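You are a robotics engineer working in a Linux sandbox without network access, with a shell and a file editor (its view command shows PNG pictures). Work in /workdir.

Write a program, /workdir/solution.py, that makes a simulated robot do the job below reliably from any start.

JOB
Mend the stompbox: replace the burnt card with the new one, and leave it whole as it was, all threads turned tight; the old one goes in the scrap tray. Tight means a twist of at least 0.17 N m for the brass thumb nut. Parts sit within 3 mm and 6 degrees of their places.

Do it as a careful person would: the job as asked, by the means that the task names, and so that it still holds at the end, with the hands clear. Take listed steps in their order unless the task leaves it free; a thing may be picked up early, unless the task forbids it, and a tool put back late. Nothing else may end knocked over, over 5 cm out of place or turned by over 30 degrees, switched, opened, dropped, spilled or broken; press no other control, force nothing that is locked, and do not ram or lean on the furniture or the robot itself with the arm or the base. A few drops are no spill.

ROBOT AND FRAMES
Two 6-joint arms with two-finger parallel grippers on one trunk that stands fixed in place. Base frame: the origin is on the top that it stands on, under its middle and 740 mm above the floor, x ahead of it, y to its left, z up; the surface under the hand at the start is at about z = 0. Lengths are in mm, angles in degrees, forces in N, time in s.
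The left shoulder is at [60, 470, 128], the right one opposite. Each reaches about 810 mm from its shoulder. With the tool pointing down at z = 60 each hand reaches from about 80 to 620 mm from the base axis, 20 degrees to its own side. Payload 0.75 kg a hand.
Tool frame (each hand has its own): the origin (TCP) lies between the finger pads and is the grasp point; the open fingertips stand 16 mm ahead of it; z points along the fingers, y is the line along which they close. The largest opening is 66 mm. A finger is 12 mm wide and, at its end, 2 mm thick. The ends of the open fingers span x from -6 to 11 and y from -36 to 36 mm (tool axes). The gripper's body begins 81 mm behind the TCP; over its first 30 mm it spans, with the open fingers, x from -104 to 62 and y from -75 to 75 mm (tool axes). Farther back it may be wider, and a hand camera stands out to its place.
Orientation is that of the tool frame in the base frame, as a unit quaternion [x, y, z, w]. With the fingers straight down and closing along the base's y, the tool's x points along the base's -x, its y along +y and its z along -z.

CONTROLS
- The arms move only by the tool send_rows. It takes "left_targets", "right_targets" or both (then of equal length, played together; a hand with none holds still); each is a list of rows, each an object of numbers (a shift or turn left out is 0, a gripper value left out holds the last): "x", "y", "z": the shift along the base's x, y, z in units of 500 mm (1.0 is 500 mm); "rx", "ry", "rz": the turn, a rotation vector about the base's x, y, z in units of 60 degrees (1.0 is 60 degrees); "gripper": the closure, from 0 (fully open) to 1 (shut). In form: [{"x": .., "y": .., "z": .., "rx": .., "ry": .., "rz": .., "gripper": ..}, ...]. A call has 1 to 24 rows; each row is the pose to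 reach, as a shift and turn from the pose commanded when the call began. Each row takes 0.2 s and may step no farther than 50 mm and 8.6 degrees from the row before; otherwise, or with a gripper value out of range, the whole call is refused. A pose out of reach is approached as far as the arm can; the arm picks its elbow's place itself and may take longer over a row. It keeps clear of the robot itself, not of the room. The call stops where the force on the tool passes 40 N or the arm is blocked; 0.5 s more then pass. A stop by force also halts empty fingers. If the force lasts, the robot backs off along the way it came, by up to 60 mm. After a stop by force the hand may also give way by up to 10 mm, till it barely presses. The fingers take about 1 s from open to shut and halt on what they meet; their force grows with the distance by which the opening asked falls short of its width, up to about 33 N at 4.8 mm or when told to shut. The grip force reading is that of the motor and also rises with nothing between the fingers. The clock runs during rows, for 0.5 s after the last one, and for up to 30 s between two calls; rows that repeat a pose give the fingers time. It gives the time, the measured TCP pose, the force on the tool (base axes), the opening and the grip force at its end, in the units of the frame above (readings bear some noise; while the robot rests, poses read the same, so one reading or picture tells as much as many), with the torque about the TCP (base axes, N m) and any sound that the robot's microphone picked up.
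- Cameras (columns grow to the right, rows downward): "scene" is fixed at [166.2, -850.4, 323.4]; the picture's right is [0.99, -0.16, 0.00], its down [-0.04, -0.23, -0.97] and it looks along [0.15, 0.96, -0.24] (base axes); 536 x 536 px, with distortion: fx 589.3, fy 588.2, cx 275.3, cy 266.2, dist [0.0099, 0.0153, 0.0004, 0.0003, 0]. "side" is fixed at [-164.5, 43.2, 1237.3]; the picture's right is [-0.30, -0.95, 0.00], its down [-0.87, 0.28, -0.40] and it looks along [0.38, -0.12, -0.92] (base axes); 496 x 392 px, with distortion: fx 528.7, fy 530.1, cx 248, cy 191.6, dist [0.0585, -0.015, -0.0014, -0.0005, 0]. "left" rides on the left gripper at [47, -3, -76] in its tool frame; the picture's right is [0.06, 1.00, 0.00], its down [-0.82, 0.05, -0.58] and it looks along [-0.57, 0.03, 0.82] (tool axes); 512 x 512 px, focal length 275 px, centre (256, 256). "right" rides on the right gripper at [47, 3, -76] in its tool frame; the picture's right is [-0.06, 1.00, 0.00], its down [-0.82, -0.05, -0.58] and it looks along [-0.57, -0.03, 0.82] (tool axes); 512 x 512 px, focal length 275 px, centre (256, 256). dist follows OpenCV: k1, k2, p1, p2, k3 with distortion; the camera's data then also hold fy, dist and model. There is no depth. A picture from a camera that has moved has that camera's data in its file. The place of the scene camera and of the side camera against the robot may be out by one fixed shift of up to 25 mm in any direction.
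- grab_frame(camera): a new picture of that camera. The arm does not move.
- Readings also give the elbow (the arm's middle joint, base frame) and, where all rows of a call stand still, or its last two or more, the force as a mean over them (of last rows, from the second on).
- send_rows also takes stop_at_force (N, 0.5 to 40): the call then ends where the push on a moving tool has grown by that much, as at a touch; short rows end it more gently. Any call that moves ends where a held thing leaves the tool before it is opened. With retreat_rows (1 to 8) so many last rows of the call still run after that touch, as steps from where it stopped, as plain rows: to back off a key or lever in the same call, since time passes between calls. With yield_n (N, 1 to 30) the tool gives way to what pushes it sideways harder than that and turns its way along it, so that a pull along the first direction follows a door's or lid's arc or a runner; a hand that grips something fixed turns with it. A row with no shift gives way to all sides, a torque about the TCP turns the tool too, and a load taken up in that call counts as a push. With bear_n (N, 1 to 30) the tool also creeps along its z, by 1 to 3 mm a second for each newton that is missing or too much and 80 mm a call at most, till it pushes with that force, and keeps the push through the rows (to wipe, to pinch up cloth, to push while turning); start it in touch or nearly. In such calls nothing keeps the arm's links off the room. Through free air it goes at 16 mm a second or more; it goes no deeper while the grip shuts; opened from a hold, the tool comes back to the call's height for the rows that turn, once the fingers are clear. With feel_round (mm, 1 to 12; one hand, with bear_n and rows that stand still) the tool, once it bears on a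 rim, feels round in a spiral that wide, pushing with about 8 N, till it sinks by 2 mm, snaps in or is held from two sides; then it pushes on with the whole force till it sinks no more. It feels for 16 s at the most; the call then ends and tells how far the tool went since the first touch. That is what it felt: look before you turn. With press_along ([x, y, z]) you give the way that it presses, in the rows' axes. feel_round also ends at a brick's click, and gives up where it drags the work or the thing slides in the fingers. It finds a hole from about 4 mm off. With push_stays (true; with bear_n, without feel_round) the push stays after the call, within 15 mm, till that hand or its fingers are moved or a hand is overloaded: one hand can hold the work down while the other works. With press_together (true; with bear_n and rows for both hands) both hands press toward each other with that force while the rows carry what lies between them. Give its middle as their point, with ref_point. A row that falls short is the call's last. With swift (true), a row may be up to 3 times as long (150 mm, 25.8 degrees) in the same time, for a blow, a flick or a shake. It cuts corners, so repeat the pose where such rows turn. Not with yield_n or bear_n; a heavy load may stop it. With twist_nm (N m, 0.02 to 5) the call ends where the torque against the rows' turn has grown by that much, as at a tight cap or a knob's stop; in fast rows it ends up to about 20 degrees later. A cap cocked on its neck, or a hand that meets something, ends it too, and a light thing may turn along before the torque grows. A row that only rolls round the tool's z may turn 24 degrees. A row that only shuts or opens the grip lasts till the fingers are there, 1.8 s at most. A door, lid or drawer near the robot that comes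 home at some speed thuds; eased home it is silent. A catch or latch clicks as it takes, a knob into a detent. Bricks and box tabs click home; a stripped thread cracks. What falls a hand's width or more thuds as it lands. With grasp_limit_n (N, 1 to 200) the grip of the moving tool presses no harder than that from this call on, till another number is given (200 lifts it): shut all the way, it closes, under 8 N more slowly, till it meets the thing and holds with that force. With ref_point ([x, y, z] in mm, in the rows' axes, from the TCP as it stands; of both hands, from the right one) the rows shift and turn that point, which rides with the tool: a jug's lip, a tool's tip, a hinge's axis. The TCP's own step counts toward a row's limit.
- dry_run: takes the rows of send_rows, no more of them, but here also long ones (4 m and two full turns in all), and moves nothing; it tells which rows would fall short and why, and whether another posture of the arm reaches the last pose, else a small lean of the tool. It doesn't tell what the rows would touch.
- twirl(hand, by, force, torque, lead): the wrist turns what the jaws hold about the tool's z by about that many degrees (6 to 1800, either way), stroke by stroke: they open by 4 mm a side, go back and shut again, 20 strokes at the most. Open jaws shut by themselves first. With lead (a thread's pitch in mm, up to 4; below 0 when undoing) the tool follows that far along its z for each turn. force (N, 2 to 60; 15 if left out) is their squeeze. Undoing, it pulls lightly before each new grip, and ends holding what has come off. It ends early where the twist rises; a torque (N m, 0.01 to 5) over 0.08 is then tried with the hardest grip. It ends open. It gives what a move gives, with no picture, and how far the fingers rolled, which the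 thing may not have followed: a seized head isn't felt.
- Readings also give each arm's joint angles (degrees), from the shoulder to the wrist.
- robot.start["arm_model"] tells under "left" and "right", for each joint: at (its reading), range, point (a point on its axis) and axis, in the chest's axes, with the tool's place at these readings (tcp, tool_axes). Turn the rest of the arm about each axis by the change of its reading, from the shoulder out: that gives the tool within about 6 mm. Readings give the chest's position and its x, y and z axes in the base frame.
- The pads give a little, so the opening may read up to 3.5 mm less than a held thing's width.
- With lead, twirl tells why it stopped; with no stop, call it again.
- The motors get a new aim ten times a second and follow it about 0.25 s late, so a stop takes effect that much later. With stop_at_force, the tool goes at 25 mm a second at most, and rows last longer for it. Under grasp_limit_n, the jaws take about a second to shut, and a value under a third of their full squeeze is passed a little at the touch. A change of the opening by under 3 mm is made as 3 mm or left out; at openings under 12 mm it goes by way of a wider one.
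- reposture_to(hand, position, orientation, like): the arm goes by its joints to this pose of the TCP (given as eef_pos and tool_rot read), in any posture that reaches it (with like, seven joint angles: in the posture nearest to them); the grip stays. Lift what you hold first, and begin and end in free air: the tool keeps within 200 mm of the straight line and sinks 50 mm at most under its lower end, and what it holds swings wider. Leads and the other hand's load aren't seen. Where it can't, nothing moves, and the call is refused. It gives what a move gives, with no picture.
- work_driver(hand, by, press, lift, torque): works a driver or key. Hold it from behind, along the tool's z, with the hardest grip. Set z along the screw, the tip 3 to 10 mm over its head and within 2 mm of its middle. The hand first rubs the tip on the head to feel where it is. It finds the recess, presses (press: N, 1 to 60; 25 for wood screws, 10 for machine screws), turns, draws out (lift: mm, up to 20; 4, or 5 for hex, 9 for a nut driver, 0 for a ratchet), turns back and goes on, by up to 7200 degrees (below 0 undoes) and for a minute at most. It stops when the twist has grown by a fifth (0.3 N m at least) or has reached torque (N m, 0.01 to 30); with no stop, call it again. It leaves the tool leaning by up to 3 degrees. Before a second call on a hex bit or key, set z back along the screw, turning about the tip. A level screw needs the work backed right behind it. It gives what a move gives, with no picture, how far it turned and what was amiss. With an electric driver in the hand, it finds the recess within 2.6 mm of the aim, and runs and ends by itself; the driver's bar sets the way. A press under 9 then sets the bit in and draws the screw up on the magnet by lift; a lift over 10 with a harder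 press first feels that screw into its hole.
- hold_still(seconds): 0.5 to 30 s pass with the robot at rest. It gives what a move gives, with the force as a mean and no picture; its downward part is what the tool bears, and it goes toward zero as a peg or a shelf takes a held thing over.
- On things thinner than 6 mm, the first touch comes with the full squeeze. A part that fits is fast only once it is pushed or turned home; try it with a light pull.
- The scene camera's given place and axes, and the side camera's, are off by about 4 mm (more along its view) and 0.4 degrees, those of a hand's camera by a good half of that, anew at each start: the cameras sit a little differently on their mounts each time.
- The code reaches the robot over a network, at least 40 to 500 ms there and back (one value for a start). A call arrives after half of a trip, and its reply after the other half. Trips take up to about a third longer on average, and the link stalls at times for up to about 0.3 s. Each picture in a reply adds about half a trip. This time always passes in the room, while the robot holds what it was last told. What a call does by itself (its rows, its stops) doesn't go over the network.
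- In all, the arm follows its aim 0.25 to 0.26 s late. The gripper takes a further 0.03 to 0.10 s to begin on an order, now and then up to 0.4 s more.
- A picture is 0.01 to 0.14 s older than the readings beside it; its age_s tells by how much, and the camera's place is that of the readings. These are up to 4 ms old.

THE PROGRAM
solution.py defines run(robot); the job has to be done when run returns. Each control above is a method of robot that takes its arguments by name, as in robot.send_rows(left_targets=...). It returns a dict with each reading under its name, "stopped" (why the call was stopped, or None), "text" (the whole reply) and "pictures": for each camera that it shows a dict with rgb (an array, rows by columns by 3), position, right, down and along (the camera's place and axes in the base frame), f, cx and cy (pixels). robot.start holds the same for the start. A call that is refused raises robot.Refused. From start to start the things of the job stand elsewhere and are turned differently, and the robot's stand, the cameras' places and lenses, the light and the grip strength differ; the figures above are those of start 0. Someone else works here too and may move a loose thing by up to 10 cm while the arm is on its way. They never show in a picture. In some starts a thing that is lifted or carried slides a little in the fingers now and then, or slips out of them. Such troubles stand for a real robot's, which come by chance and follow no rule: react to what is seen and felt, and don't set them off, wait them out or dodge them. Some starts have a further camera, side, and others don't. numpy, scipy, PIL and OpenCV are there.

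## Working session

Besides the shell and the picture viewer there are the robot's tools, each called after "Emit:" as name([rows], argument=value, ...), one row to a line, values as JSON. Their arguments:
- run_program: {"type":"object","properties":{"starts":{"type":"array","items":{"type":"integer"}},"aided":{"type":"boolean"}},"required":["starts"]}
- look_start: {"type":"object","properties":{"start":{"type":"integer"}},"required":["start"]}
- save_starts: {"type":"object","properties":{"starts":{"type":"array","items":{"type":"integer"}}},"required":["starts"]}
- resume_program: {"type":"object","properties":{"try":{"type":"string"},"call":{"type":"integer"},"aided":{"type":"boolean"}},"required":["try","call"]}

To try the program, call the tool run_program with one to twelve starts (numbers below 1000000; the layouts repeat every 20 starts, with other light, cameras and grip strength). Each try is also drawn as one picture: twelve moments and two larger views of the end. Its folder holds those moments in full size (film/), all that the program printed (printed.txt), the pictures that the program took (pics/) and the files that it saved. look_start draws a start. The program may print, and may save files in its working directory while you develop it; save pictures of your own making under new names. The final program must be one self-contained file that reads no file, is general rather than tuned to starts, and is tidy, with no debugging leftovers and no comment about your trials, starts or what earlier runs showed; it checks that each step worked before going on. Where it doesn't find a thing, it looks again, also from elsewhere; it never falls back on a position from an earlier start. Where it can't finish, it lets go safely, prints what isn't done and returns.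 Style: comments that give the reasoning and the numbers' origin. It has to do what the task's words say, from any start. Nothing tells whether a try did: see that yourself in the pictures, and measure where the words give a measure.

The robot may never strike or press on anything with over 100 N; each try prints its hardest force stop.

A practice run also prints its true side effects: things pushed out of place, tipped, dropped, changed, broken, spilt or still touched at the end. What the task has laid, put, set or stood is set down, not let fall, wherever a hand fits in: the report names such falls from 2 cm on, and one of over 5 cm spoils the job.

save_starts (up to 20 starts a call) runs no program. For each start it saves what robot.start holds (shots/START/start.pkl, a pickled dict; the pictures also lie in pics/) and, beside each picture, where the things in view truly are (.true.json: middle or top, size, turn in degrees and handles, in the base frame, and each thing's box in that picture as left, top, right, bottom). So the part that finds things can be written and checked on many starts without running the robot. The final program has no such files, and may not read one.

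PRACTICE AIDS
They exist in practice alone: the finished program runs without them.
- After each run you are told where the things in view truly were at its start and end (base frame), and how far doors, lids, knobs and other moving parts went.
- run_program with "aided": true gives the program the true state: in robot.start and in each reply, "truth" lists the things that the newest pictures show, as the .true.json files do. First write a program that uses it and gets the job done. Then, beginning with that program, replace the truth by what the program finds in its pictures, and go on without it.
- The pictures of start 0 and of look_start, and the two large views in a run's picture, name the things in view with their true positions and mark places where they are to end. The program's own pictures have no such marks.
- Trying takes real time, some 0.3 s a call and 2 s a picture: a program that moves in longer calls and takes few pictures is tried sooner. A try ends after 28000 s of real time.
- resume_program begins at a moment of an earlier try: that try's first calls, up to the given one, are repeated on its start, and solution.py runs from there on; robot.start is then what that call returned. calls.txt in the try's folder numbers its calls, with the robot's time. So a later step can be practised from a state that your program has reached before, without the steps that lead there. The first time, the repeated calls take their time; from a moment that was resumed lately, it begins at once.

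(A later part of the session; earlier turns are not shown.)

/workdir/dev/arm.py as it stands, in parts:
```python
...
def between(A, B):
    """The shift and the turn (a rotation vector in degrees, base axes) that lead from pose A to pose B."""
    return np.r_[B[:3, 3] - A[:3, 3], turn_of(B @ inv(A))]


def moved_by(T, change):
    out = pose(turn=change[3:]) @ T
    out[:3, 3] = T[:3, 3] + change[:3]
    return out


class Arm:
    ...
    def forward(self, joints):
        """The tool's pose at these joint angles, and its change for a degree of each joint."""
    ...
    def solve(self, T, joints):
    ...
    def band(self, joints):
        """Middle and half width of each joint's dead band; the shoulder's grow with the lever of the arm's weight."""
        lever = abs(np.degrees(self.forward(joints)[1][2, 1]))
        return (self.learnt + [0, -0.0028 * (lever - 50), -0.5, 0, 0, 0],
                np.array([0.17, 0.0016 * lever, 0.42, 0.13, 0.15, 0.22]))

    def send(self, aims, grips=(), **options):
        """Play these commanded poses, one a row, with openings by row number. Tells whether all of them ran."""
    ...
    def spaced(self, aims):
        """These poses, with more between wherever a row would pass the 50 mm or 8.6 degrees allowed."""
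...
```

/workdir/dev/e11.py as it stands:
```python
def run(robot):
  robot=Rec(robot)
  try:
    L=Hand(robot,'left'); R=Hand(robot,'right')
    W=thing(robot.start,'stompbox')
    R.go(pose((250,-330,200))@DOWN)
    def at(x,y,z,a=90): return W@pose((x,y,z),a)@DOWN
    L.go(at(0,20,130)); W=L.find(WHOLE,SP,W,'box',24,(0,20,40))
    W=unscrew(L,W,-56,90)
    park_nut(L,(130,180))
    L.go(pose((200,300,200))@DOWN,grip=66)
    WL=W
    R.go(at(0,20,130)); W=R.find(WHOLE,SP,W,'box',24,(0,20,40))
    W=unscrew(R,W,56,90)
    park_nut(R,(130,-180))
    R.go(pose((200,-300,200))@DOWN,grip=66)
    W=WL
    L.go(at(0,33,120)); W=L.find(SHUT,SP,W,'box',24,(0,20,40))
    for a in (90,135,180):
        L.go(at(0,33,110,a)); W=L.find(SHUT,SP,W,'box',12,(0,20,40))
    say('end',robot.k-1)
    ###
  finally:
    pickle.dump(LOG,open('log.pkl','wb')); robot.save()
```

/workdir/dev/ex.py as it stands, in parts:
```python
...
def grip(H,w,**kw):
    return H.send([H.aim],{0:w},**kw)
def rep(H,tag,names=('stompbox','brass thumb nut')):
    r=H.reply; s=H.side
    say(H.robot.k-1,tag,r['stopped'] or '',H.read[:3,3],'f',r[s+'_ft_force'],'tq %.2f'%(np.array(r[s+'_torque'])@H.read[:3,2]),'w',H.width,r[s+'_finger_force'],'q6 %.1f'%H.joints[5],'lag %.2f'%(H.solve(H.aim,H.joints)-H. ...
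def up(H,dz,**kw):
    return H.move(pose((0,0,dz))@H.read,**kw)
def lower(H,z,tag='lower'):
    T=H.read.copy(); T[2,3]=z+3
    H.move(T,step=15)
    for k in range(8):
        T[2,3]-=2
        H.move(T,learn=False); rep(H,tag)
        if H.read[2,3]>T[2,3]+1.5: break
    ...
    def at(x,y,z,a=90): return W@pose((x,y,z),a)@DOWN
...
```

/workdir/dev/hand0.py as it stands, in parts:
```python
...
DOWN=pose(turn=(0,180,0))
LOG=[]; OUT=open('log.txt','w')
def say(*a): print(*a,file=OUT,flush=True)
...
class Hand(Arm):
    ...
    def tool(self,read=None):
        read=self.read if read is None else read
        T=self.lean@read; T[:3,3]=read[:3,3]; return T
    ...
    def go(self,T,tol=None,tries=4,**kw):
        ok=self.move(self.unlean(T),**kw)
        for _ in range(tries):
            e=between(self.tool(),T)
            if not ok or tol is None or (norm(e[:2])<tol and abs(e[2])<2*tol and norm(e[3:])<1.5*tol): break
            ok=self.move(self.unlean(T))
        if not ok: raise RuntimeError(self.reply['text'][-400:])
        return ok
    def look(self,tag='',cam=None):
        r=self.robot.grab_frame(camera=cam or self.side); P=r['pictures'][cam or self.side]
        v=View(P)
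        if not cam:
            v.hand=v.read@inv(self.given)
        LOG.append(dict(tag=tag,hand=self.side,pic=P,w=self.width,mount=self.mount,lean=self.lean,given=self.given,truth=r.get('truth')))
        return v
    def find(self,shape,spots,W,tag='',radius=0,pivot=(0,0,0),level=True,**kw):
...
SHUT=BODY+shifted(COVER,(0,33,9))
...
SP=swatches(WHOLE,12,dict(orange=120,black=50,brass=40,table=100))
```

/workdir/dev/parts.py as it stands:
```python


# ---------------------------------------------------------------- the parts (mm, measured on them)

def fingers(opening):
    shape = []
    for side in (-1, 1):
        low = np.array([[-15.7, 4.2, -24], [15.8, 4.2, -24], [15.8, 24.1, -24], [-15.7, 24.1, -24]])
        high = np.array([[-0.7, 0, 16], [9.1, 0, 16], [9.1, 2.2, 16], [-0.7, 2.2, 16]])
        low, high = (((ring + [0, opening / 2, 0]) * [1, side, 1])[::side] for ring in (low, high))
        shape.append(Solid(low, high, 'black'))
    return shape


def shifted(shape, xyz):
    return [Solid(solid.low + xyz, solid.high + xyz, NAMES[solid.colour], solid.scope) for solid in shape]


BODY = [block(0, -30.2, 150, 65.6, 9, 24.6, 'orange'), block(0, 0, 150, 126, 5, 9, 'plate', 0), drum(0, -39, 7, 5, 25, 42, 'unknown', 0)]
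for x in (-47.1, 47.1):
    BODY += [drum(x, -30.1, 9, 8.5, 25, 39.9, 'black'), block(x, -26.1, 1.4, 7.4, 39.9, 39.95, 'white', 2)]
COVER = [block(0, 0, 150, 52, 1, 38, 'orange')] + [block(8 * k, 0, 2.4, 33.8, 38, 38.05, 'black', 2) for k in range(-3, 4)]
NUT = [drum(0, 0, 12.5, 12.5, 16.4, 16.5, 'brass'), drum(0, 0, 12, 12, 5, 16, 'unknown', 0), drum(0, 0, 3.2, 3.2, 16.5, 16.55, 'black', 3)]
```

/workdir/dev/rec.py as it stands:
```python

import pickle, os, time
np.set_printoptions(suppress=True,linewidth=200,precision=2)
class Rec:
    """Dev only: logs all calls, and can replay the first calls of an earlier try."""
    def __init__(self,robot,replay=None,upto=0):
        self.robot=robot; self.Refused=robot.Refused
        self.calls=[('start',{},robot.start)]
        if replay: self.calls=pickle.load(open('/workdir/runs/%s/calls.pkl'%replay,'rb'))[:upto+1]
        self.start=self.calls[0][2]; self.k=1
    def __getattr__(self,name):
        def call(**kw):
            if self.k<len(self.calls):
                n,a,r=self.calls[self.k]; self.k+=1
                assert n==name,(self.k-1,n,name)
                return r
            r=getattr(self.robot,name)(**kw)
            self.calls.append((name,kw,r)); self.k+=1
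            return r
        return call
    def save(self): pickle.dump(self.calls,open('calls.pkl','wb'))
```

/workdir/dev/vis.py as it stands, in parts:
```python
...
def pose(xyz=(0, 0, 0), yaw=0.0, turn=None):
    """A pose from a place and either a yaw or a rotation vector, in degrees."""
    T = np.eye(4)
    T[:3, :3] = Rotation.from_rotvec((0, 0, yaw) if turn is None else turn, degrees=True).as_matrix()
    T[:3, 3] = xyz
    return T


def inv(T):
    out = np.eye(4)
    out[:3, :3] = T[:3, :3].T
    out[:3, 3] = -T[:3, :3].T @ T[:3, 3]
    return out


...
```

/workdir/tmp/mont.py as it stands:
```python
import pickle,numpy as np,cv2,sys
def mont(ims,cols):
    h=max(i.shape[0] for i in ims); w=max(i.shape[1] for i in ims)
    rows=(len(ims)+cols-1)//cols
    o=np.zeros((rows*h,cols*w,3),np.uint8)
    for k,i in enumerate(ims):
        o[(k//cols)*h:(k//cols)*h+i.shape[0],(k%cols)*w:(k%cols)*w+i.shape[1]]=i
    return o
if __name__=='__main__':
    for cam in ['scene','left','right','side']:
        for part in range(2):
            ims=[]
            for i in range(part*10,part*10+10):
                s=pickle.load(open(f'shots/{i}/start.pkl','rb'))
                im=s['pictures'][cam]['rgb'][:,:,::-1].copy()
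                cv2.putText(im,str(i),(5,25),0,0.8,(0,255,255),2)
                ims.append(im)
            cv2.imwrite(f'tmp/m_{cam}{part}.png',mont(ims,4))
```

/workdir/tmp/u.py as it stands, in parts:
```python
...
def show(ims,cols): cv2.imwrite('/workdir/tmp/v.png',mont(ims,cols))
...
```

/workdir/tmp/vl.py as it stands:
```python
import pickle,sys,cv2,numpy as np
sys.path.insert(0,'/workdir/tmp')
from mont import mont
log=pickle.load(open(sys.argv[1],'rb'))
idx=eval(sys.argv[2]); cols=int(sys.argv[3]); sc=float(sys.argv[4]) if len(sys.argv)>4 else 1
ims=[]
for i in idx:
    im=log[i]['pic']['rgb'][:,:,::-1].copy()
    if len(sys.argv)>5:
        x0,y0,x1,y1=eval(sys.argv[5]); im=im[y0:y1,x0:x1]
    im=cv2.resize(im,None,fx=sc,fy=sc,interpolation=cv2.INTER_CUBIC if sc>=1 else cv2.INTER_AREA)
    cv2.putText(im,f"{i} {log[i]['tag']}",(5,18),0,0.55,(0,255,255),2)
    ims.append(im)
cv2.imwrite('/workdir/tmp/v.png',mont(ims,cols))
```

Emit:
run_program(starts=[9], aided=true)

```text
start 9: the program ran to its end; ended at 221 s after 102 calls; force stops 0; side effects: none; picture: runs/015_start9/film.png
truly, at the start (base frame, mm): stompbox middle [239.0, 29.0, 29.0], turned -125.0 degrees; stompbox cover middle [266.0, 10.0, 28.0], turned -125.0 degrees; new card middle [360.0, 213.0, 22.0], turned -87.0 degrees; brass thumb nut middle [299.0, 55.0, 55.0], turned -125.0 degrees; brass thumb nut middle [234.0, -36.0, 55.0], turned -125.0 degrees; scrap tray top [360.0, -227.0, 4.0], turned -89.0 degrees; spares board middle [348.0, 212.0, 8.0], turned -87.0 degrees; scrap tray middle [360.0, -227.0, 13.0], turned -89.0 degrees; stompbox leaflet middle [649.0, -9.0, 133.0], turned -93.0 degrees; red synth plug middle [320.0, 455.0, 7.0], turned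 -90.0 degrees; blue synth plug middle [320.0, -456.0, 7.0], turned -90.0 degrees; red synth plug middle [320.0, 480.0, 7.0], turned -90.0 degrees; blue synth plug middle [320.0, -481.0, 7.0], turned -90.0 degrees; red synth lead middle [436.0, 468.0, 2.0]; blue synth lead middle [436.0, -468.0, 2.0]; yellow synth plug middle [320.0, 502.0, 7.0], turned -90.0 degrees
truly, at the end (base frame, mm): stompbox middle [240.0, 29.0, 29.0], turned -125.0 degrees; stompbox cover middle [267.0, 10.0, 28.0], turned -125.0 degrees; new card middle [360.0, 213.0, 22.0], turned -87.0 degrees; brass thumb nut middle [139.0, 181.0, 9.0], turned 10.0 degrees; brass thumb nut middle [126.0, -169.0, 9.0], turned -108.0 degrees; scrap tray top [360.0, -227.0, 4.0], turned -89.0 degrees; spares board middle [348.0, 212.0, 8.0], turned -87.0 degrees; scrap tray middle [360.0, -227.0, 13.0], turned -89.0 degrees; blue synth plug middle [320.0, -456.0, 7.0], turned -90.0 degrees; blue synth plug middle [320.0, -481.0, 7.0], turned -90.0 degrees; green synth plug middle [320.0, -502.0, 7.0], turned -90.0 degrees; green synth plug middle [320.0, -527.0, 7.0], turned -90.0 degrees; white synth plug middle [320.0, -548.0, 7.0], turned -90.0 degrees; blue synth lead middle [436.0, -468.0, 2.0]; white synth plug middle [320.0, -573.0, 7.0], turned -90.0 degrees; stompbox leaflet middle [649.0, -9.0, 133.0], turned -93.0 degrees
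```

```bash
cd /workdir && grep -v "turn [1-6]" runs/015_start9/log.txt | cut -c1-220; python3 tmp/vl.py runs/015_start9/log.pkl "[-4,-3,-2,-1]" 2 1.0
```

```text
left mount [ 47.14   0.95 -75.41] 0.6774193548387096
right mount [ 45.03   4.24 -75.6 ] 0.6888111888111889
box share 0.76 616 W [231.95  26.17   2.47] -124.12 tilt 0.0 lean [ 3.39 -3.02  0.  ] tool in part [ -5.64  22.29 126.97]
box share 0.73 438 W [235.    24.     3.08] -123.70 tilt 0.0 lean [ 3.83 -2.88 -0.02] tool in part [-55.5   33.44  99.96]
over nut share 0.71 406 W [235.    23.67   3.05] -123.51 tilt 0.0 lean [ 3.87 -2.88 -0.02] tool in part [-55.19  33.42  86.59]
at nut share 0.67 371 W [235.35  23.16   2.76] -123.40 tilt 0.0 lean [ 3.79 -2.91 -0.01] tool in part [-55.47  32.87  71.71]
13 at  [293.   52.   74.9] f [-1.3, 0.8, -1.4] tq -0.06 w 36.0 0.0 q6 23.9 lag -0.18  239,29,29/-125/0 299,55,55/-125/0 234,-36,55/-125/0
15 turn 0  [294.   52.4  75.7] f [-1.0, 0.3, 0.0] tq 0.16 w 23.8 33.4 q6 149.6 lag 0.32  239,29,29/-125/0 299,55,56/173/0 234,-36,55/-125/0
29 turn 7  [294.2  51.5  77.9] f [0.8, -2.4, 1.6] tq 0.09 w 23.2 33.6 q6 149.4 lag 0.48  239,29,29/-126/0 299,55,62/103/1 234,-36,55/-126/0
30 lifted  [293.6  50.9  97.6] f [1.1, -2.8, -1.3] tq -0.09 w 23.2 33.4 q6 149.6 lag 0.05  239,29,29/-126/0 299,54,81/103/1 234,-36,55/-126/0
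37 lower  [131.1 177.4  24.1] f [1.0, -2.4, 0.7] tq 0.07 w 23.2 33.3 q6 70.0 lag 0.23  239,29,29/-126/0 138,181,9/10/2 234,-36,55/-126/0
38 lower  [131.3 177.1  24. ] f [0.2, 4.4, 4.9] tq 0.02 w 23.2 33.4 q6 70.2 lag -0.04  239,29,29/-126/0 139,181,9/10/2 234,-36,55/-126/0
45 done  [131.2 177.2 113.8] f [0.2, 1.1, -1.7] tq 0.01 w 40.3 0.0 q6 72.1 lag -0.17  239,29,29/-126/0 139,181,9/10/0 234,-36,55/-126/0
box share 0.70 517 W [244.01  20.11   0.41] -124.42 tilt 0.0 lean [ 2.36 -0.3   0.  ] tool in part [  3.07  11.76 129.39]
box share 0.75 462 W [242.74  20.38   0.57] -124.20 tilt 0.0 lean [ 2.11 -0.36  0.  ] tool in part [56.82 32.01 99.78]
over nut share 0.74 441 W [242.71  20.35   0.4 ] -124.17 tilt 0.0 lean [ 2.06 -0.29  0.  ] tool in part [55.7  32.13 86.43]
at nut share 0.75 426 W [242.45  20.51   0.68] -124.20 tilt 0.0 lean [ 2.14 -0.26 -0.  ] tool in part [55.6  33.19 71.28]
61 at  [238.9 -44.1  72. ] f [-0.4, 0.4, -1.2] tq -0.00 w 36.0 0.0 q6 101.6 lag 0.07  239,29,29/-126/0 139,181,9/10/0 234,-36,55/-126/0
63 turn 0  [239.8 -44.1  72.7] f [1.8, 5.6, 3.0] tq 0.13 w 23.2 33.0 q6 -149.2 lag -0.66  239,29,29/-126/0 139,181,9/10/0 234,-36,56/173/0
77 turn 7  [240.6 -44.1  75.6] f [1.1, 1.0, 2.8] tq 0.09 w 23.2 33.5 q6 -149.6 lag -0.28  240,29,29/-125/0 139,181,9/10/0 235,-36,62/109/1
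78 lifted  [240.7 -44.4  95.9] f [0.2, 1.1, -1.7] tq 0.10 w 23.2 33.2 q6 -149.4 lag -0.18  240,29,29/-125/0 139,181,9/10/0 235,-36,82/109/1
86 lower  [ 131.8 -178.2   22.6] f [0.1, -1.5, 2.7] tq 0.07 w 23.2 33.1 q6 77.0 lag -0.15  240,29,29/-125/0 139,181,9/10/0 125,-169,9/-108/1
93 done  [ 132.4 -179.3  112.2] f [0.5, 0.3, -1.2] tq -0.03 w 40.3 0.1 q6 76.6 lag 0.03  240,29,29/-125/0 139,181,9/10/0 126,-169,9/-108/0
box share 0.76 559 W [233.09  25.33   3.55] -123.82 tilt 0.0 lean [ 3.45 -2.94 -0.  ] tool in part [  0.5   35.55 117.18]
box share 0.75 577 W [233.47  25.21   3.85] -123.74 tilt 0.0 lean [ 3.39 -2.97 -0.  ] tool in part [ -0.33  33.63 110.85]
box share 0.78 572 W [232.94  25.1    3.7 ] -123.80 tilt 0.0 lean [ 3.64 -2.79 -0.01] tool in part [ -0.32  34.79 109.59]
box share 0.91 558 W [232.91  24.8    3.8 ] -123.74 tilt 0.0 lean [ 3.55 -2.83 -0.01] tool in part [ -0.21  33.13 111.25]
end 102
```

View /workdir/tmp/v.png

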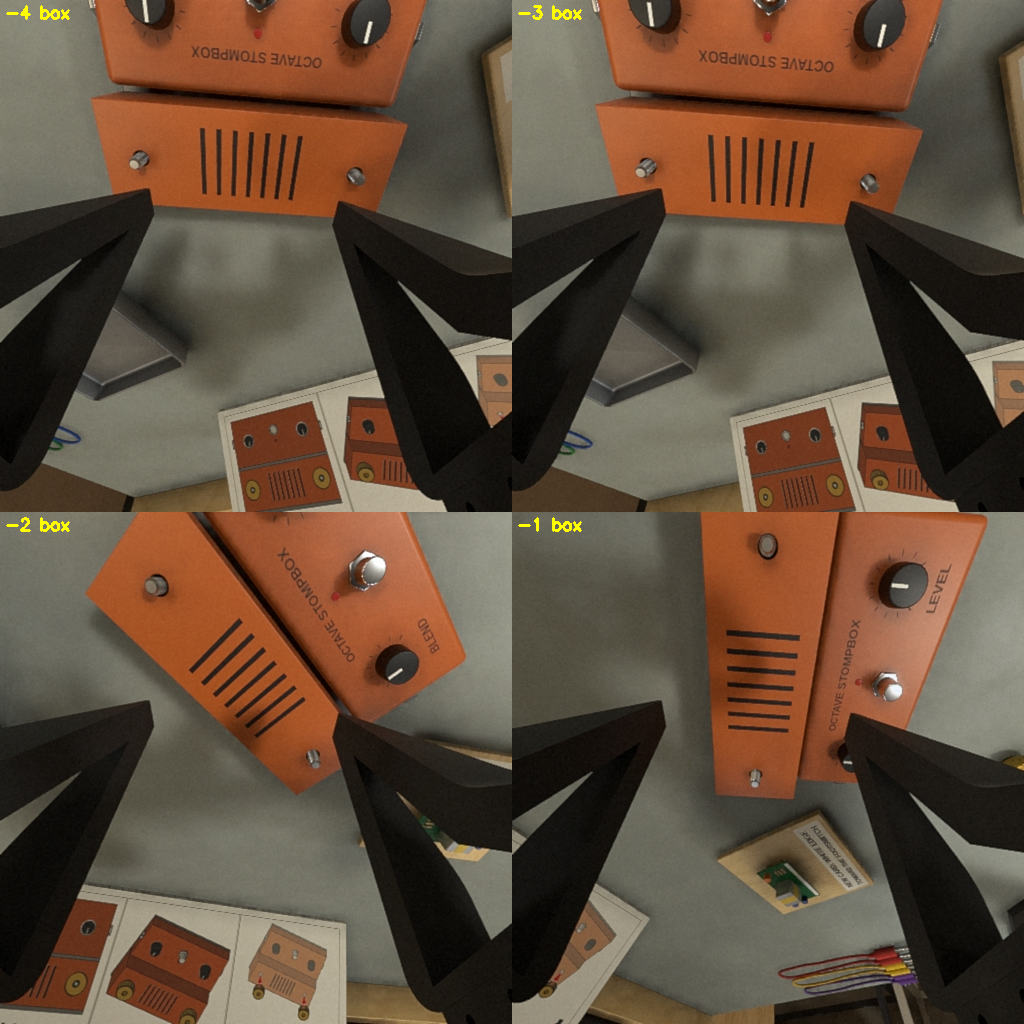

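```bash
cd /workdir && python3 - <<'EOF'
s=open('dev/e11.py').read()
s=s.replace("robot=Rec(robot)","robot=Rec(robot,'015_start9',102)").replace("    ###\n","""    N=('stompbox','stompbox cover','burnt card')
    L.go(at(0,33,75,180),tol=0.6); W=L.find(SHUT,SP,W,'box',0,(0,20,40))
    L.go(at(0,33,47,180),tol=0.6,step=10); L.look('at cover'); rep(L,'at cover',N)
    grip(L,0); rep(L,'grip',N); L.look('grip')
    z0=L.read[2,3]
    for k in range(4):
        up(L,15,step=5); L.look('lift'); rep(L,'lift',N)
    up(L,20)
    L.go(pose((200,330,120))@DOWN); L.look('carried')
    L.go(pose((200,330,60))@DOWN); lower(L,z0-9-3); L.look('cover down'); grip(L,66); up(L,40); L.look('cover above'); up(L,40); L.look('cover above'); rep(L,'done',N)
    OPEN=BODY
    for x,y,z,a in ((0,33,120,180),(0,33,90,180),(0,33,75,180),(0,33,90,90),(0,10,75,90),(-56,33,80,90),(0,33,90,0),(0,50,80,-45),(0,50,80,225)):
        L.go(at(x,y,z,a)); L.look('inside'); LOG[-1]['T']=inv(L.tool()@L.mount)@W; 
    rep(L,'inside',N); say([t for t in L.reply['truth'] if t['name'] in N])
    say('end',robot.k-1)
    ###
""")
open('dev/e12.py','w').write(s)
EOF
cat dev/vis.py dev/arm.py dev/parts.py dev/hand0.py dev/rec.py dev/ex.py dev/e12.py > solution.py
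```

```text
(no output)
```

Emit:
resume_program(try="015_start9", call=102, aided=true)

```text
start 9: the program ran to its end; ended at 298 s after 54 calls; force stops 0; side effects: none; picture: runs/016_start9/film.png
truly, at the start (base frame, mm): stompbox middle [239.0, 29.0, 29.0], turned -125.0 degrees; stompbox cover middle [266.0, 10.0, 28.0], turned -125.0 degrees; new card middle [360.0, 213.0, 22.0], turned -87.0 degrees; brass thumb nut middle [299.0, 55.0, 55.0], turned -125.0 degrees; brass thumb nut middle [234.0, -36.0, 55.0], turned -125.0 degrees; scrap tray top [360.0, -227.0, 4.0], turned -89.0 degrees; spares board middle [348.0, 212.0, 8.0], turned -87.0 degrees; scrap tray middle [360.0, -227.0, 13.0], turned -89.0 degrees; stompbox leaflet middle [649.0, -9.0, 133.0], turned -93.0 degrees; red synth plug middle [320.0, 455.0, 7.0], turned -90.0 degrees; blue synth plug middle [320.0, -456.0, 7.0], turned -90.0 degrees; red synth plug middle [320.0, 480.0, 7.0], turned -90.0 degrees; blue synth plug middle [320.0, -481.0, 7.0], turned -90.0 degrees; red synth lead middle [436.0, 468.0, 2.0]; blue synth lead middle [436.0, -468.0, 2.0]; yellow synth plug middle [320.0, 502.0, 7.0], turned -90.0 degrees
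truly, at the end (base frame, mm): stompbox middle [240.0, 29.0, 29.0], turned -125.0 degrees; stompbox cover middle [206.0, 334.0, 19.0], turned 176.0 degrees; new card middle [360.0, 213.0, 22.0], turned -87.0 degrees; brass thumb nut middle [139.0, 181.0, 9.0], turned 10.0 degrees; brass thumb nut middle [126.0, -169.0, 9.0], turned -108.0 degrees; burnt card middle [267.0, 10.0, 22.0], turned -125.0 degrees; scrap tray top [360.0, -227.0, 4.0], turned -89.0 degrees; spares board middle [348.0, 212.0, 8.0], turned -87.0 degrees; scrap tray middle [360.0, -227.0, 13.0], turned -89.0 degrees; blue synth plug middle [320.0, -456.0, 7.0], turned -90.0 degrees; blue synth plug middle [320.0, -481.0, 7.0], turned -90.0 degrees; green synth plug middle [320.0, -502.0, 7.0], turned -90.0 degrees; green synth plug middle [320.0, -527.0, 7.0], turned -90.0 degrees; white synth plug middle [320.0, -548.0, 7.0], turned -90.0 degrees; blue synth lead middle [436.0, -468.0, 2.0]; stompbox leaflet middle [649.0, -9.0, 133.0], turned -93.0 degrees
```

```bash
cd /workdir && sed -n '/^end 102/,$p' runs/016_start9/log.txt | cut -c1-520; python3 tmp/vl.py runs/016_start9/log.pkl "[-17,-14,-13,-10,-8,-7,-6,-5,-4]" 3 0.9
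```

```text
end 102
box share 0.87 639 W [233.13  24.34   4.11] -123.37 tilt 0.0 lean [ 3.47 -2.75 -0.01] tool in part [ 0.8  32.9  74.34]
113 at cover  [260.9   6.2  50.7] f [2.7, -4.7, -0.6] tq 0.02 w 66.1 0.1 q6 120.3 lag 0.07  240,29,29/-125/0 267,10,28/-125/0
114 grip  [260.7   6.3  50.8] f [4.8, -9.7, 2.6] tq -0.06 w 51.5 33.6 q6 120.3 lag 0.05  240,29,29/-125/0 266,10,28/-125/0
117 lift  [260.8   7.5  62.7] f [1.1, -1.2, -3.9] tq 0.04 w 51.5 32.6 q6 120.3 lag 0.18  240,29,29/-125/0 267,12,40/-125/1
119 lift  [260.6   8.1  75. ] f [2.4, -4.3, -2.0] tq 0.05 w 51.5 32.2 q6 120.6 lag 0.02  240,29,29/-125/0 266,12,53/-125/1
121 lift  [260.7   7.4  87.7] f [4.7, -9.6, -1.4] tq 0.04 w 51.5 33.2 q6 120.7 lag 0.15  240,29,29/-125/0 267,12,65/-125/1
123 lift  [260.3   9.  100.1] f [-0.1, 1.9, -2.9] tq 0.04 w 51.5 33.1 q6 120.7 lag 0.19  240,29,29/-125/0 266,13,78/-125/2
129 lower  [201.  328.3  40.6] f [-1.9, 0.4, -1.1] tq -0.12 w 51.5 33.0 q6 36.8 lag 0.01  240,29,29/-125/0 139,181,9/10/0 126,-169,9/-108/0
130 lower  [201.  328.5  38.4] f [-1.8, -0.1, -0.8] tq 0.09 w 51.5 32.9 q6 36.5 lag 0.25  240,29,29/-125/0 139,181,9/10/0 126,-169,9/-108/0
131 lower  [201.  328.4  38.3] f [-2.9, 1.6, 8.2] tq 0.07 w 51.5 33.1 q6 36.5 lag 0.16  240,29,29/-125/0 139,181,9/10/0 126,-169,9/-108/0
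137 done  [200.3 329.8 118.7] f [-0.3, 1.1, -0.2] tq 0.01 w 66.1 0.0 q6 38.4 lag 0.16  240,29,29/-125/0 206,334,19/176/0
156 inside  [274.7  -3.8  85.1] f [-1.4, 0.9, -1.1] tq -0.05 w 66.1 0.0 q6 164.9 lag -0.09  240,29,29/-125/0 206,334,19/176/0 267,10,22/-125/0
[{'name': 'stompbox', 'centre': [240.0, 29.0, 29.0], 'size': [156.0, 126.0, 57.0], 'yaw': -125.0, 'tilt': 0, 'foot_top_z': [0.0, 57.0]}, {'name': 'stompbox cover', 'centre': [206.0, 334.0, 19.0], 'size': [150.0, 52.0, 38.0], 'yaw': 176.0, 'tilt': 0, 'foot_top_z': [0.0, 38.0]}, {'name': 'burnt card', 'centre': [267.0, 10.0, 22.0], 'size': [70.0, 36.0, 26.0], 'yaw': -125.0, 'tilt': 0, 'foot_top_z': [9.0, 35.0]}]
end 156
```

View /workdir/tmp/v.png

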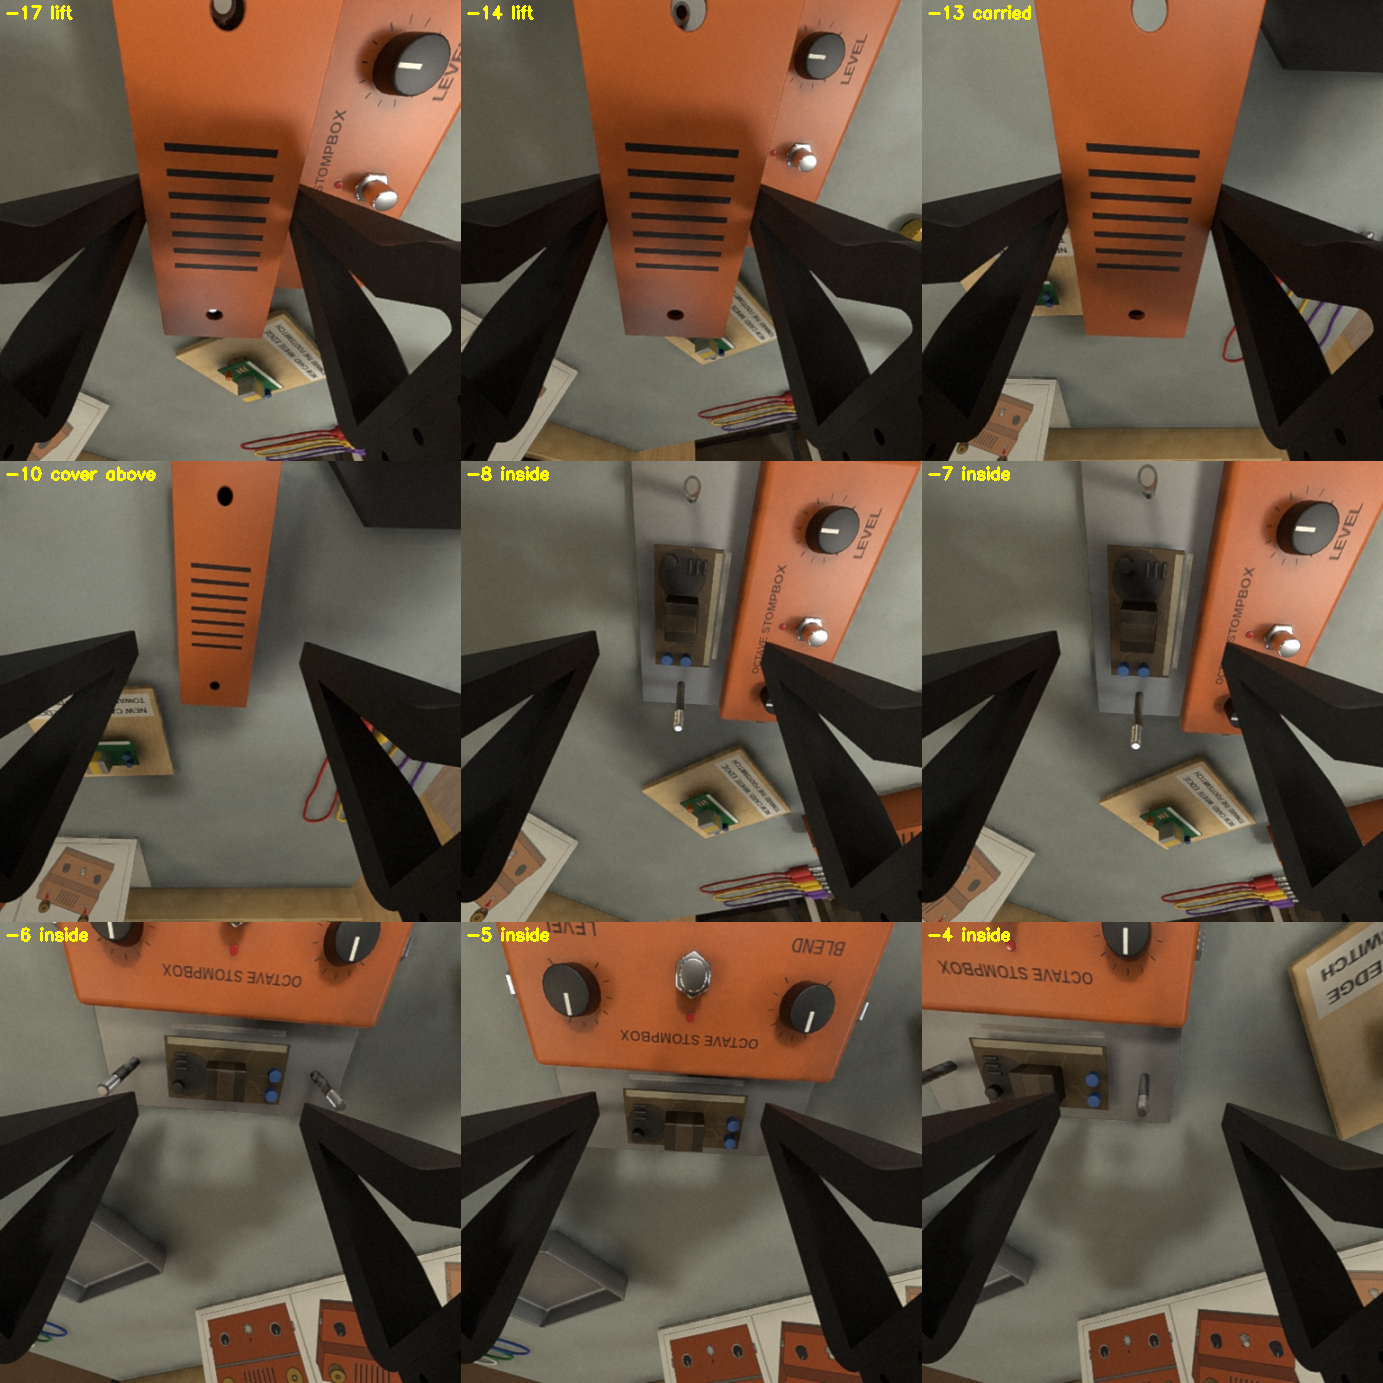

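```bash
cd /workdir && cat > tmp/t14.py <<'EOF'
from u import *
log=pickle.load(open('/workdir/runs/016_start9/log.pkl','rb'))
ims=[]
for i,(x0,y0,x1,y1) in ((-7,(160,60,320,260)),(-6,(130,60,350,230)),(-3,(140,20,340,260)),(-2,(120,20,360,260)),(-1,(120,20,360,260))):
    im=log[i]['pic']['rgb'][y0:y1,x0:x1,::-1].astype(float)
    im=(255*(im/255)**0.6).astype(np.uint8)
    s=640/max(im.shape[:2]); im=cv2.resize(im,None,fx=s,fy=s,interpolation=cv2.INTER_CUBIC)
    o=np.zeros((640,640,3),np.uint8); o[:im.shape[0],:im.shape[1]]=im[:640,:640]; ims.append(o)
show(ims[:2]+ims[3:],2)
EOF
cd tmp && python3 t14.py
```

```text
(no output)
```

View /workdir/tmp/v.png

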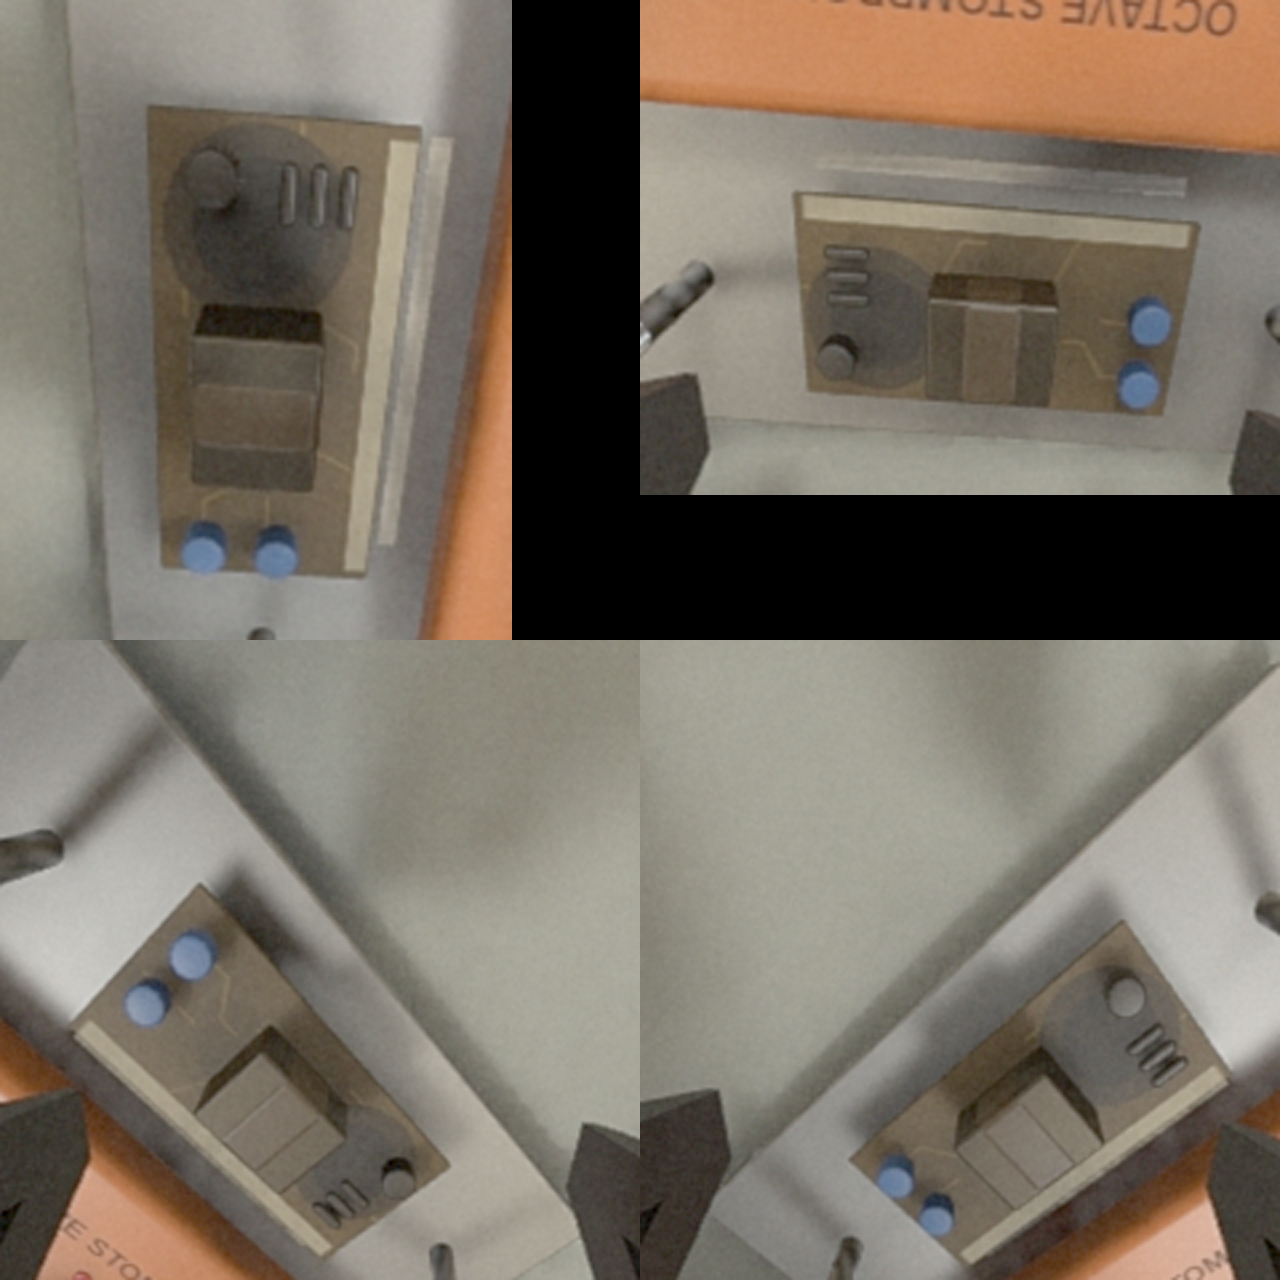

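```bash
cd /workdir && cat >> dev/ex.py <<'EOF'
STIFF=np.array([43,265,227,10,117,10])
def bear(H,T,force,rows=3,**kw):
    q=H.solve(T,H.joints); J=H.forward(q)[1]
    dq=np.degrees(np.degrees(J[2])/1000*force/STIFF)
    A=H.forward(q+H.band(q)[0]+dq)[0]
    ch=between(H.aim,A)
    return H.send(H.spaced([moved_by(H.aim,ch*k/rows) for k in range(1,rows+1)]+[A]),**kw)
EOF
python3 - <<'EOF'
s=open('dev/e12.py').read()
s=s.replace("robot=Rec(robot,'015_start9',102)","robot=Rec(robot,'016_start9',156)").replace("    ###\n","""    L.go(at(0,35,80,180),grip=32,tol=0.6); L.look('over card')
    L.go(at(0,35,38,180),tol=0.6,step=10); L.look('at card'); rep(L,'at card',N)
    grip(L,0); rep(L,'grip',N); L.look('grip')
    T0=L.read.copy()
    for F in (3,6,9,12,15,18,21,25):
        T=T0.copy(); T[2,3]=L.read[2,3]
        bear(L,T,F); rep(L,'pull %d'%F,N); L.look('pull')
        if L.read[2,3]>T0[2,3]+8: break
    say('end',robot.k-1)
    ###
""")
open('dev/e13.py','w').write(s)
EOF
cat dev/vis.py dev/arm.py dev/parts.py dev/hand0.py dev/rec.py dev/ex.py dev/e13.py > solution.py
```

```text
(no output)
```

Emit:
resume_program(try="016_start9", call=156, aided=true)

```text
start 9: the program ran to its end; ended at 317 s after 19 calls; force stops 0; side effects: pd burnt is still touched; picture: runs/017_start9/film.png
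truly, at the start (base frame, mm): stompbox middle [239.0, 29.0, 29.0], turned -125.0 degrees; stompbox cover middle [266.0, 10.0, 28.0], turned -125.0 degrees; new card middle [360.0, 213.0, 22.0], turned -87.0 degrees; brass thumb nut middle [299.0, 55.0, 55.0], turned -125.0 degrees; brass thumb nut middle [234.0, -36.0, 55.0], turned -125.0 degrees; scrap tray top [360.0, -227.0, 4.0], turned -89.0 degrees; spares board middle [348.0, 212.0, 8.0], turned -87.0 degrees; scrap tray middle [360.0, -227.0, 13.0], turned -89.0 degrees; stompbox leaflet middle [649.0, -9.0, 133.0], turned -93.0 degrees; red synth plug middle [320.0, 455.0, 7.0], turned -90.0 degrees; blue synth plug middle [320.0, -456.0, 7.0], turned -90.0 degrees; red synth plug middle [320.0, 480.0, 7.0], turned -90.0 degrees; blue synth plug middle [320.0, -481.0, 7.0], turned -90.0 degrees; red synth lead middle [436.0, 468.0, 2.0]; blue synth lead middle [436.0, -468.0, 2.0]; yellow synth plug middle [320.0, 502.0, 7.0], turned -90.0 degrees
truly, at the end (base frame, mm): stompbox middle [238.0, 27.0, 34.0], turned -126.0 degrees; stompbox cover middle [206.0, 334.0, 19.0], turned 176.0 degrees; new card middle [360.0, 213.0, 22.0], turned -87.0 degrees; brass thumb nut middle [139.0, 181.0, 9.0], turned 10.0 degrees; brass thumb nut middle [126.0, -169.0, 9.0], turned -108.0 degrees; burnt card middle [266.0, 7.0, 32.0], turned -125.0 degrees; scrap tray top [360.0, -227.0, 4.0], turned -89.0 degrees; spares board middle [348.0, 212.0, 8.0], turned -87.0 degrees; scrap tray middle [360.0, -227.0, 13.0], turned -89.0 degrees; blue synth plug middle [320.0, -456.0, 7.0], turned -90.0 degrees; blue synth plug middle [320.0, -481.0, 7.0], turned -90.0 degrees; green synth plug middle [320.0, -502.0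, 7.0], turned -90.0 degrees; green synth plug middle [320.0, -527.0, 7.0], turned -90.0 degrees; white synth plug middle [320.0, -548.0, 7.0], turned -90.0 degrees; blue synth lead middle [436.0, -468.0, 2.0]; white synth plug middle [320.0, -573.0, 7.0], turned -90.0 degrees
```

```bash
cd /workdir && sed -n '/^end 156/,$p' runs/017_start9/log.txt | cut -c1-320; python3 tmp/vl.py runs/017_start9/log.pkl "[-4,-3,-2,-1]" 4 0.9 "(60,0,460,400)"
```

```text
end 156
161 at card  [262.2   5.2  41.7] f [-0.8, 2.5, -0.2] tq 0.03 w 32.0 0.1 q6 120.3 lag -0.05  240,29,29/-125/0 206,334,19/176/0 267,10,22/-125/0
162 grip  [262.7   4.   41.9] f [3.2, -3.8, -0.5] tq 0.02 w 16.7 32.9 q6 120.3 lag -0.06  240,29,29/-125/0 206,334,19/176/0 267,10,22/-125/0
164 pull 3  [262.7   4.1  42.3] f [-3.4, 8.1, -4.7] tq 0.04 w 16.7 32.4 q6 120.2 lag 0.19  240,29,29/-125/0 206,334,19/176/0 267,10,22/-125/0
166 pull 6  [262.6   4.2  43.1] f [2.9, -3.5, -3.2] tq 0.04 w 16.7 32.7 q6 120.2 lag 0.18  240,29,29/-125/1 206,334,19/176/0 267,10,23/-125/0
168 pull 9  [262.5   3.7  43.4] f [3.8, -4.9, -5.8] tq 0.10 w 16.7 33.1 q6 120.1 lag 0.24  239,28,29/-126/1 206,334,19/176/0 267,9,23/-125/0
170 pull 12  [262.4   3.6  44.1] f [-0.2, 2.2, -9.1] tq 0.17 w 16.7 32.6 q6 120.1 lag 0.24  239,28,30/-126/1 206,334,19/176/0 266,9,24/-125/0
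172 pull 15  [262.5   1.7  47.8] f [3.2, -4.3, -7.0] tq 0.18 w 16.7 33.0 q6 120.3 lag 0.13  239,27,31/-126/3 206,334,19/176/0 266,7,27/-125/1
174 pull 18  [261.7   1.4  52. ] f [0.9, -0.1, -10.9] tq 0.15 w 16.7 33.3 q6 120.2 lag 0.20  238,27,34/-126/6 206,334,19/176/0 266,7,32/-125/1
end 175
```

View /workdir/tmp/v.png

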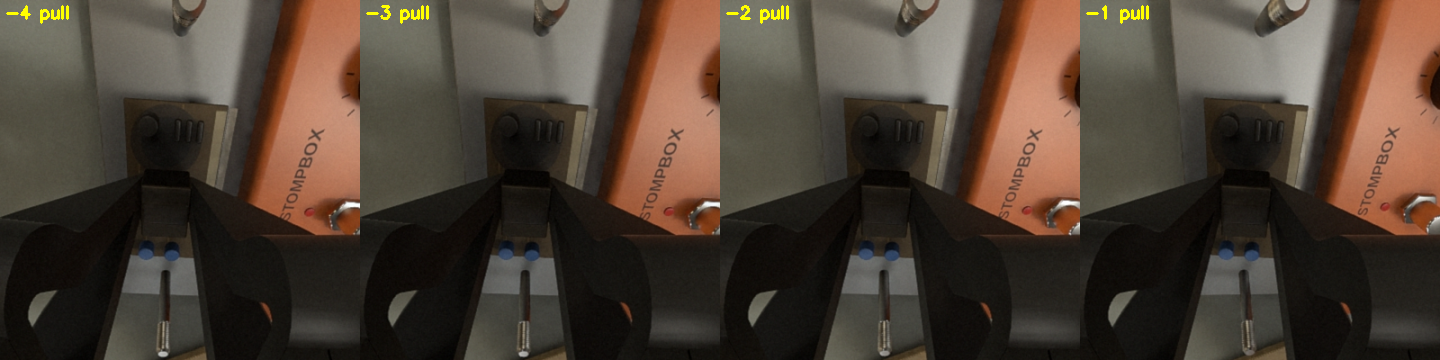

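```bash
cd /workdir && python3 - <<'EOF'
s=open('dev/e13.py').read()
s=s.replace("robot=Rec(robot,'016_start9',156)","robot=Rec(robot,'017_start9',175)").replace("    ###\n","""    for k in range(12):
        L.send([pose((0,0,3))@L.aim]*3); rep(L,'up',('stompbox','burnt card')); say('      ',L.reply['left_mean force'],L.reply['left_torque']); 
    L.look('end')
""")
open('dev/e14.py','w').write(s)
EOF
cat dev/vis.py dev/arm.py dev/parts.py dev/hand0.py dev/rec.py dev/ex.py dev/e14.py > solution.py
```

```text
(no output)
```

Emit:
resume_program(try="017_start9", call=175, aided=true)

```text
start 9: the program ran to its end; ended at 334 s after 13 calls; force stops 0; side effects: pd burnt is still touched; picture: runs/018_start9/film.png
truly, at the start (base frame, mm): stompbox middle [239.0, 29.0, 29.0], turned -125.0 degrees; stompbox cover middle [266.0, 10.0, 28.0], turned -125.0 degrees; new card middle [360.0, 213.0, 22.0], turned -87.0 degrees; brass thumb nut middle [299.0, 55.0, 55.0], turned -125.0 degrees; brass thumb nut middle [234.0, -36.0, 55.0], turned -125.0 degrees; scrap tray top [360.0, -227.0, 4.0], turned -89.0 degrees; spares board middle [348.0, 212.0, 8.0], turned -87.0 degrees; scrap tray middle [360.0, -227.0, 13.0], turned -89.0 degrees; stompbox leaflet middle [649.0, -9.0, 133.0], turned -93.0 degrees; red synth plug middle [320.0, 455.0, 7.0], turned -90.0 degrees; blue synth plug middle [320.0, -456.0, 7.0], turned -90.0 degrees; red synth plug middle [320.0, 480.0, 7.0], turned -90.0 degrees; blue synth plug middle [320.0, -481.0, 7.0], turned -90.0 degrees; red synth lead middle [436.0, 468.0, 2.0]; blue synth lead middle [436.0, -468.0, 2.0]; yellow synth plug middle [320.0, 502.0, 7.0], turned -90.0 degrees
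truly, at the end (base frame, mm): stompbox middle [245.0, 18.0, 29.0], turned -125.0 degrees; stompbox cover middle [206.0, 334.0, 19.0], turned 176.0 degrees; new card middle [360.0, 213.0, 22.0], turned -87.0 degrees; brass thumb nut middle [139.0, 181.0, 9.0], turned 10.0 degrees; brass thumb nut middle [126.0, -169.0, 9.0], turned -108.0 degrees; burnt card middle [266.0, -1.0, 78.0], turned -125.0 degrees; scrap tray top [360.0, -227.0, 4.0], turned -89.0 degrees; spares board middle [348.0, 212.0, 8.0], turned -87.0 degrees; scrap tray middle [360.0, -227.0, 13.0], turned -89.0 degrees; blue synth plug middle [320.0, -456.0, 7.0], turned -90.0 degrees; blue synth plug middle [320.0, -481.0, 7.0], turned -90.0 degrees; green synth plug middle [320.0, -502.0, 7.0], turned -90.0 degrees; green synth plug middle [320.0, -527.0, 7.0], turned -90.0 degrees; white synth plug middle [320.0, -548.0, 7.0], turned -90.0 degrees; blue synth lead middle [436.0, -468.0, 2.0]; white synth plug middle [320.0, -573.0, 7.0], turned -90.0 degrees
```

```bash
cd /workdir && sed -n '/^end 175/,$p' runs/018_start9/log.txt | cut -c1-320
```

```text
end 175
176 up  [261.7   1.4  54.8] f [0.3, 1.5, -11.1] tq 0.14 w 16.7 32.9 q6 120.1 lag 0.41  237,27,35/-126/7 265,6,34/-125/1
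       [-0.59, 2.01, -11.14] [-0.09, -0.11, -0.13]
177 up  [261.5   1.5  57.4] f [0.5, 1.6, -11.1] tq 0.19 w 16.7 32.6 q6 120.2 lag 0.31  237,27,36/-126/9 265,7,37/-125/1
       [0.19, 1.72, -11.22] [-0.13, -0.15, -0.17]
178 up  [261.2   1.3  60.4] f [0.7, 1.2, -11.0] tq 0.15 w 16.7 32.7 q6 120.3 lag 0.33  236,27,38/-126/11 265,6,40/-125/1
       [0.37, 1.7, -11.53] [-0.02, -0.11, -0.14]
179 up  [261.2   0.8  63. ] f [0.6, 1.9, -11.2] tq 0.15 w 16.7 32.7 q6 120.2 lag 0.40  236,27,39/-125/12 265,6,43/-125/1
       [0.47, 1.94, -11.55] [-0.2, -0.15, -0.13]
180 up  [261.5  -0.   66.1] f [0.5, 0.8, -11.1] tq 0.16 w 16.7 32.9 q6 120.4 lag 0.34  236,25,41/-125/14 265,5,46/-125/1
       [-0.01, 1.13, -11.6] [-0.16, -0.16, -0.14]
181 up  [260.8  -0.   70.1] f [-1.0, 2.0, -10.2] tq 0.15 w 16.7 32.8 q6 120.3 lag 0.49  235,25,43/-125/16 265,5,50/-125/1
       [-0.35, 1.71, -10.36] [-0.06, -0.11, -0.14]
182 up  [260.1  -0.3  73. ] f [-0.1, 1.5, -9.9] tq 0.15 w 16.7 33.3 q6 120.4 lag 0.41  235,25,44/-125/18 264,5,53/-125/1
       [-0.35, 1.64, -10.26] [-0.08, -0.04, -0.14]
183 up  [262.3  -4.7  86.5] f [-0.8, 1.5, -5.5] tq 0.16 w 16.7 33.4 q6 120.6 lag 0.22 {'heard': 'pop'} 245,18,29/-125/0 266,0,66/-125/2
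       [-0.08, 0.64, -5.47] [-0.04, -0.1, -0.15]
184 up  [262.3  -5.   89.5] f [0.3, 1.2, -5.5] tq 0.10 w 16.7 33.1 q6 120.7 lag 0.21  245,18,29/-125/0 266,-1,69/-125/2
       [0.06, 0.88, -5.51] [-0.1, -0.08, -0.09]
185 up  [262.   -4.6  92.4] f [0.1, 0.4, -5.7] tq 0.11 w 16.7 33.2 q6 120.7 lag 0.21  245,18,29/-125/0 266,0,72/-125/2
       [0.19, 0.69, -5.41] [-0.06, -0.07, -0.1]
186 up  [262.2  -5.1  95. ] f [-0.2, 1.0, -5.6] tq 0.06 w 16.7 32.6 q6 120.8 lag 0.21  245,18,29/-125/0 266,-1,75/-125/2
       [0.01, 1.2, -5.23] [-0.05, -0.08, -0.05]
187 up  [262.2  -5.4  99. ] f [0.8, -1.7, -4.1] tq 0.07 w 16.7 32.6 q6 120.8 lag 0.26  245,18,29/-125/0 266,-1,78/-125/3
       [0.84, -1.64, -4.62] [-0.06, -0.08, -0.06]
```

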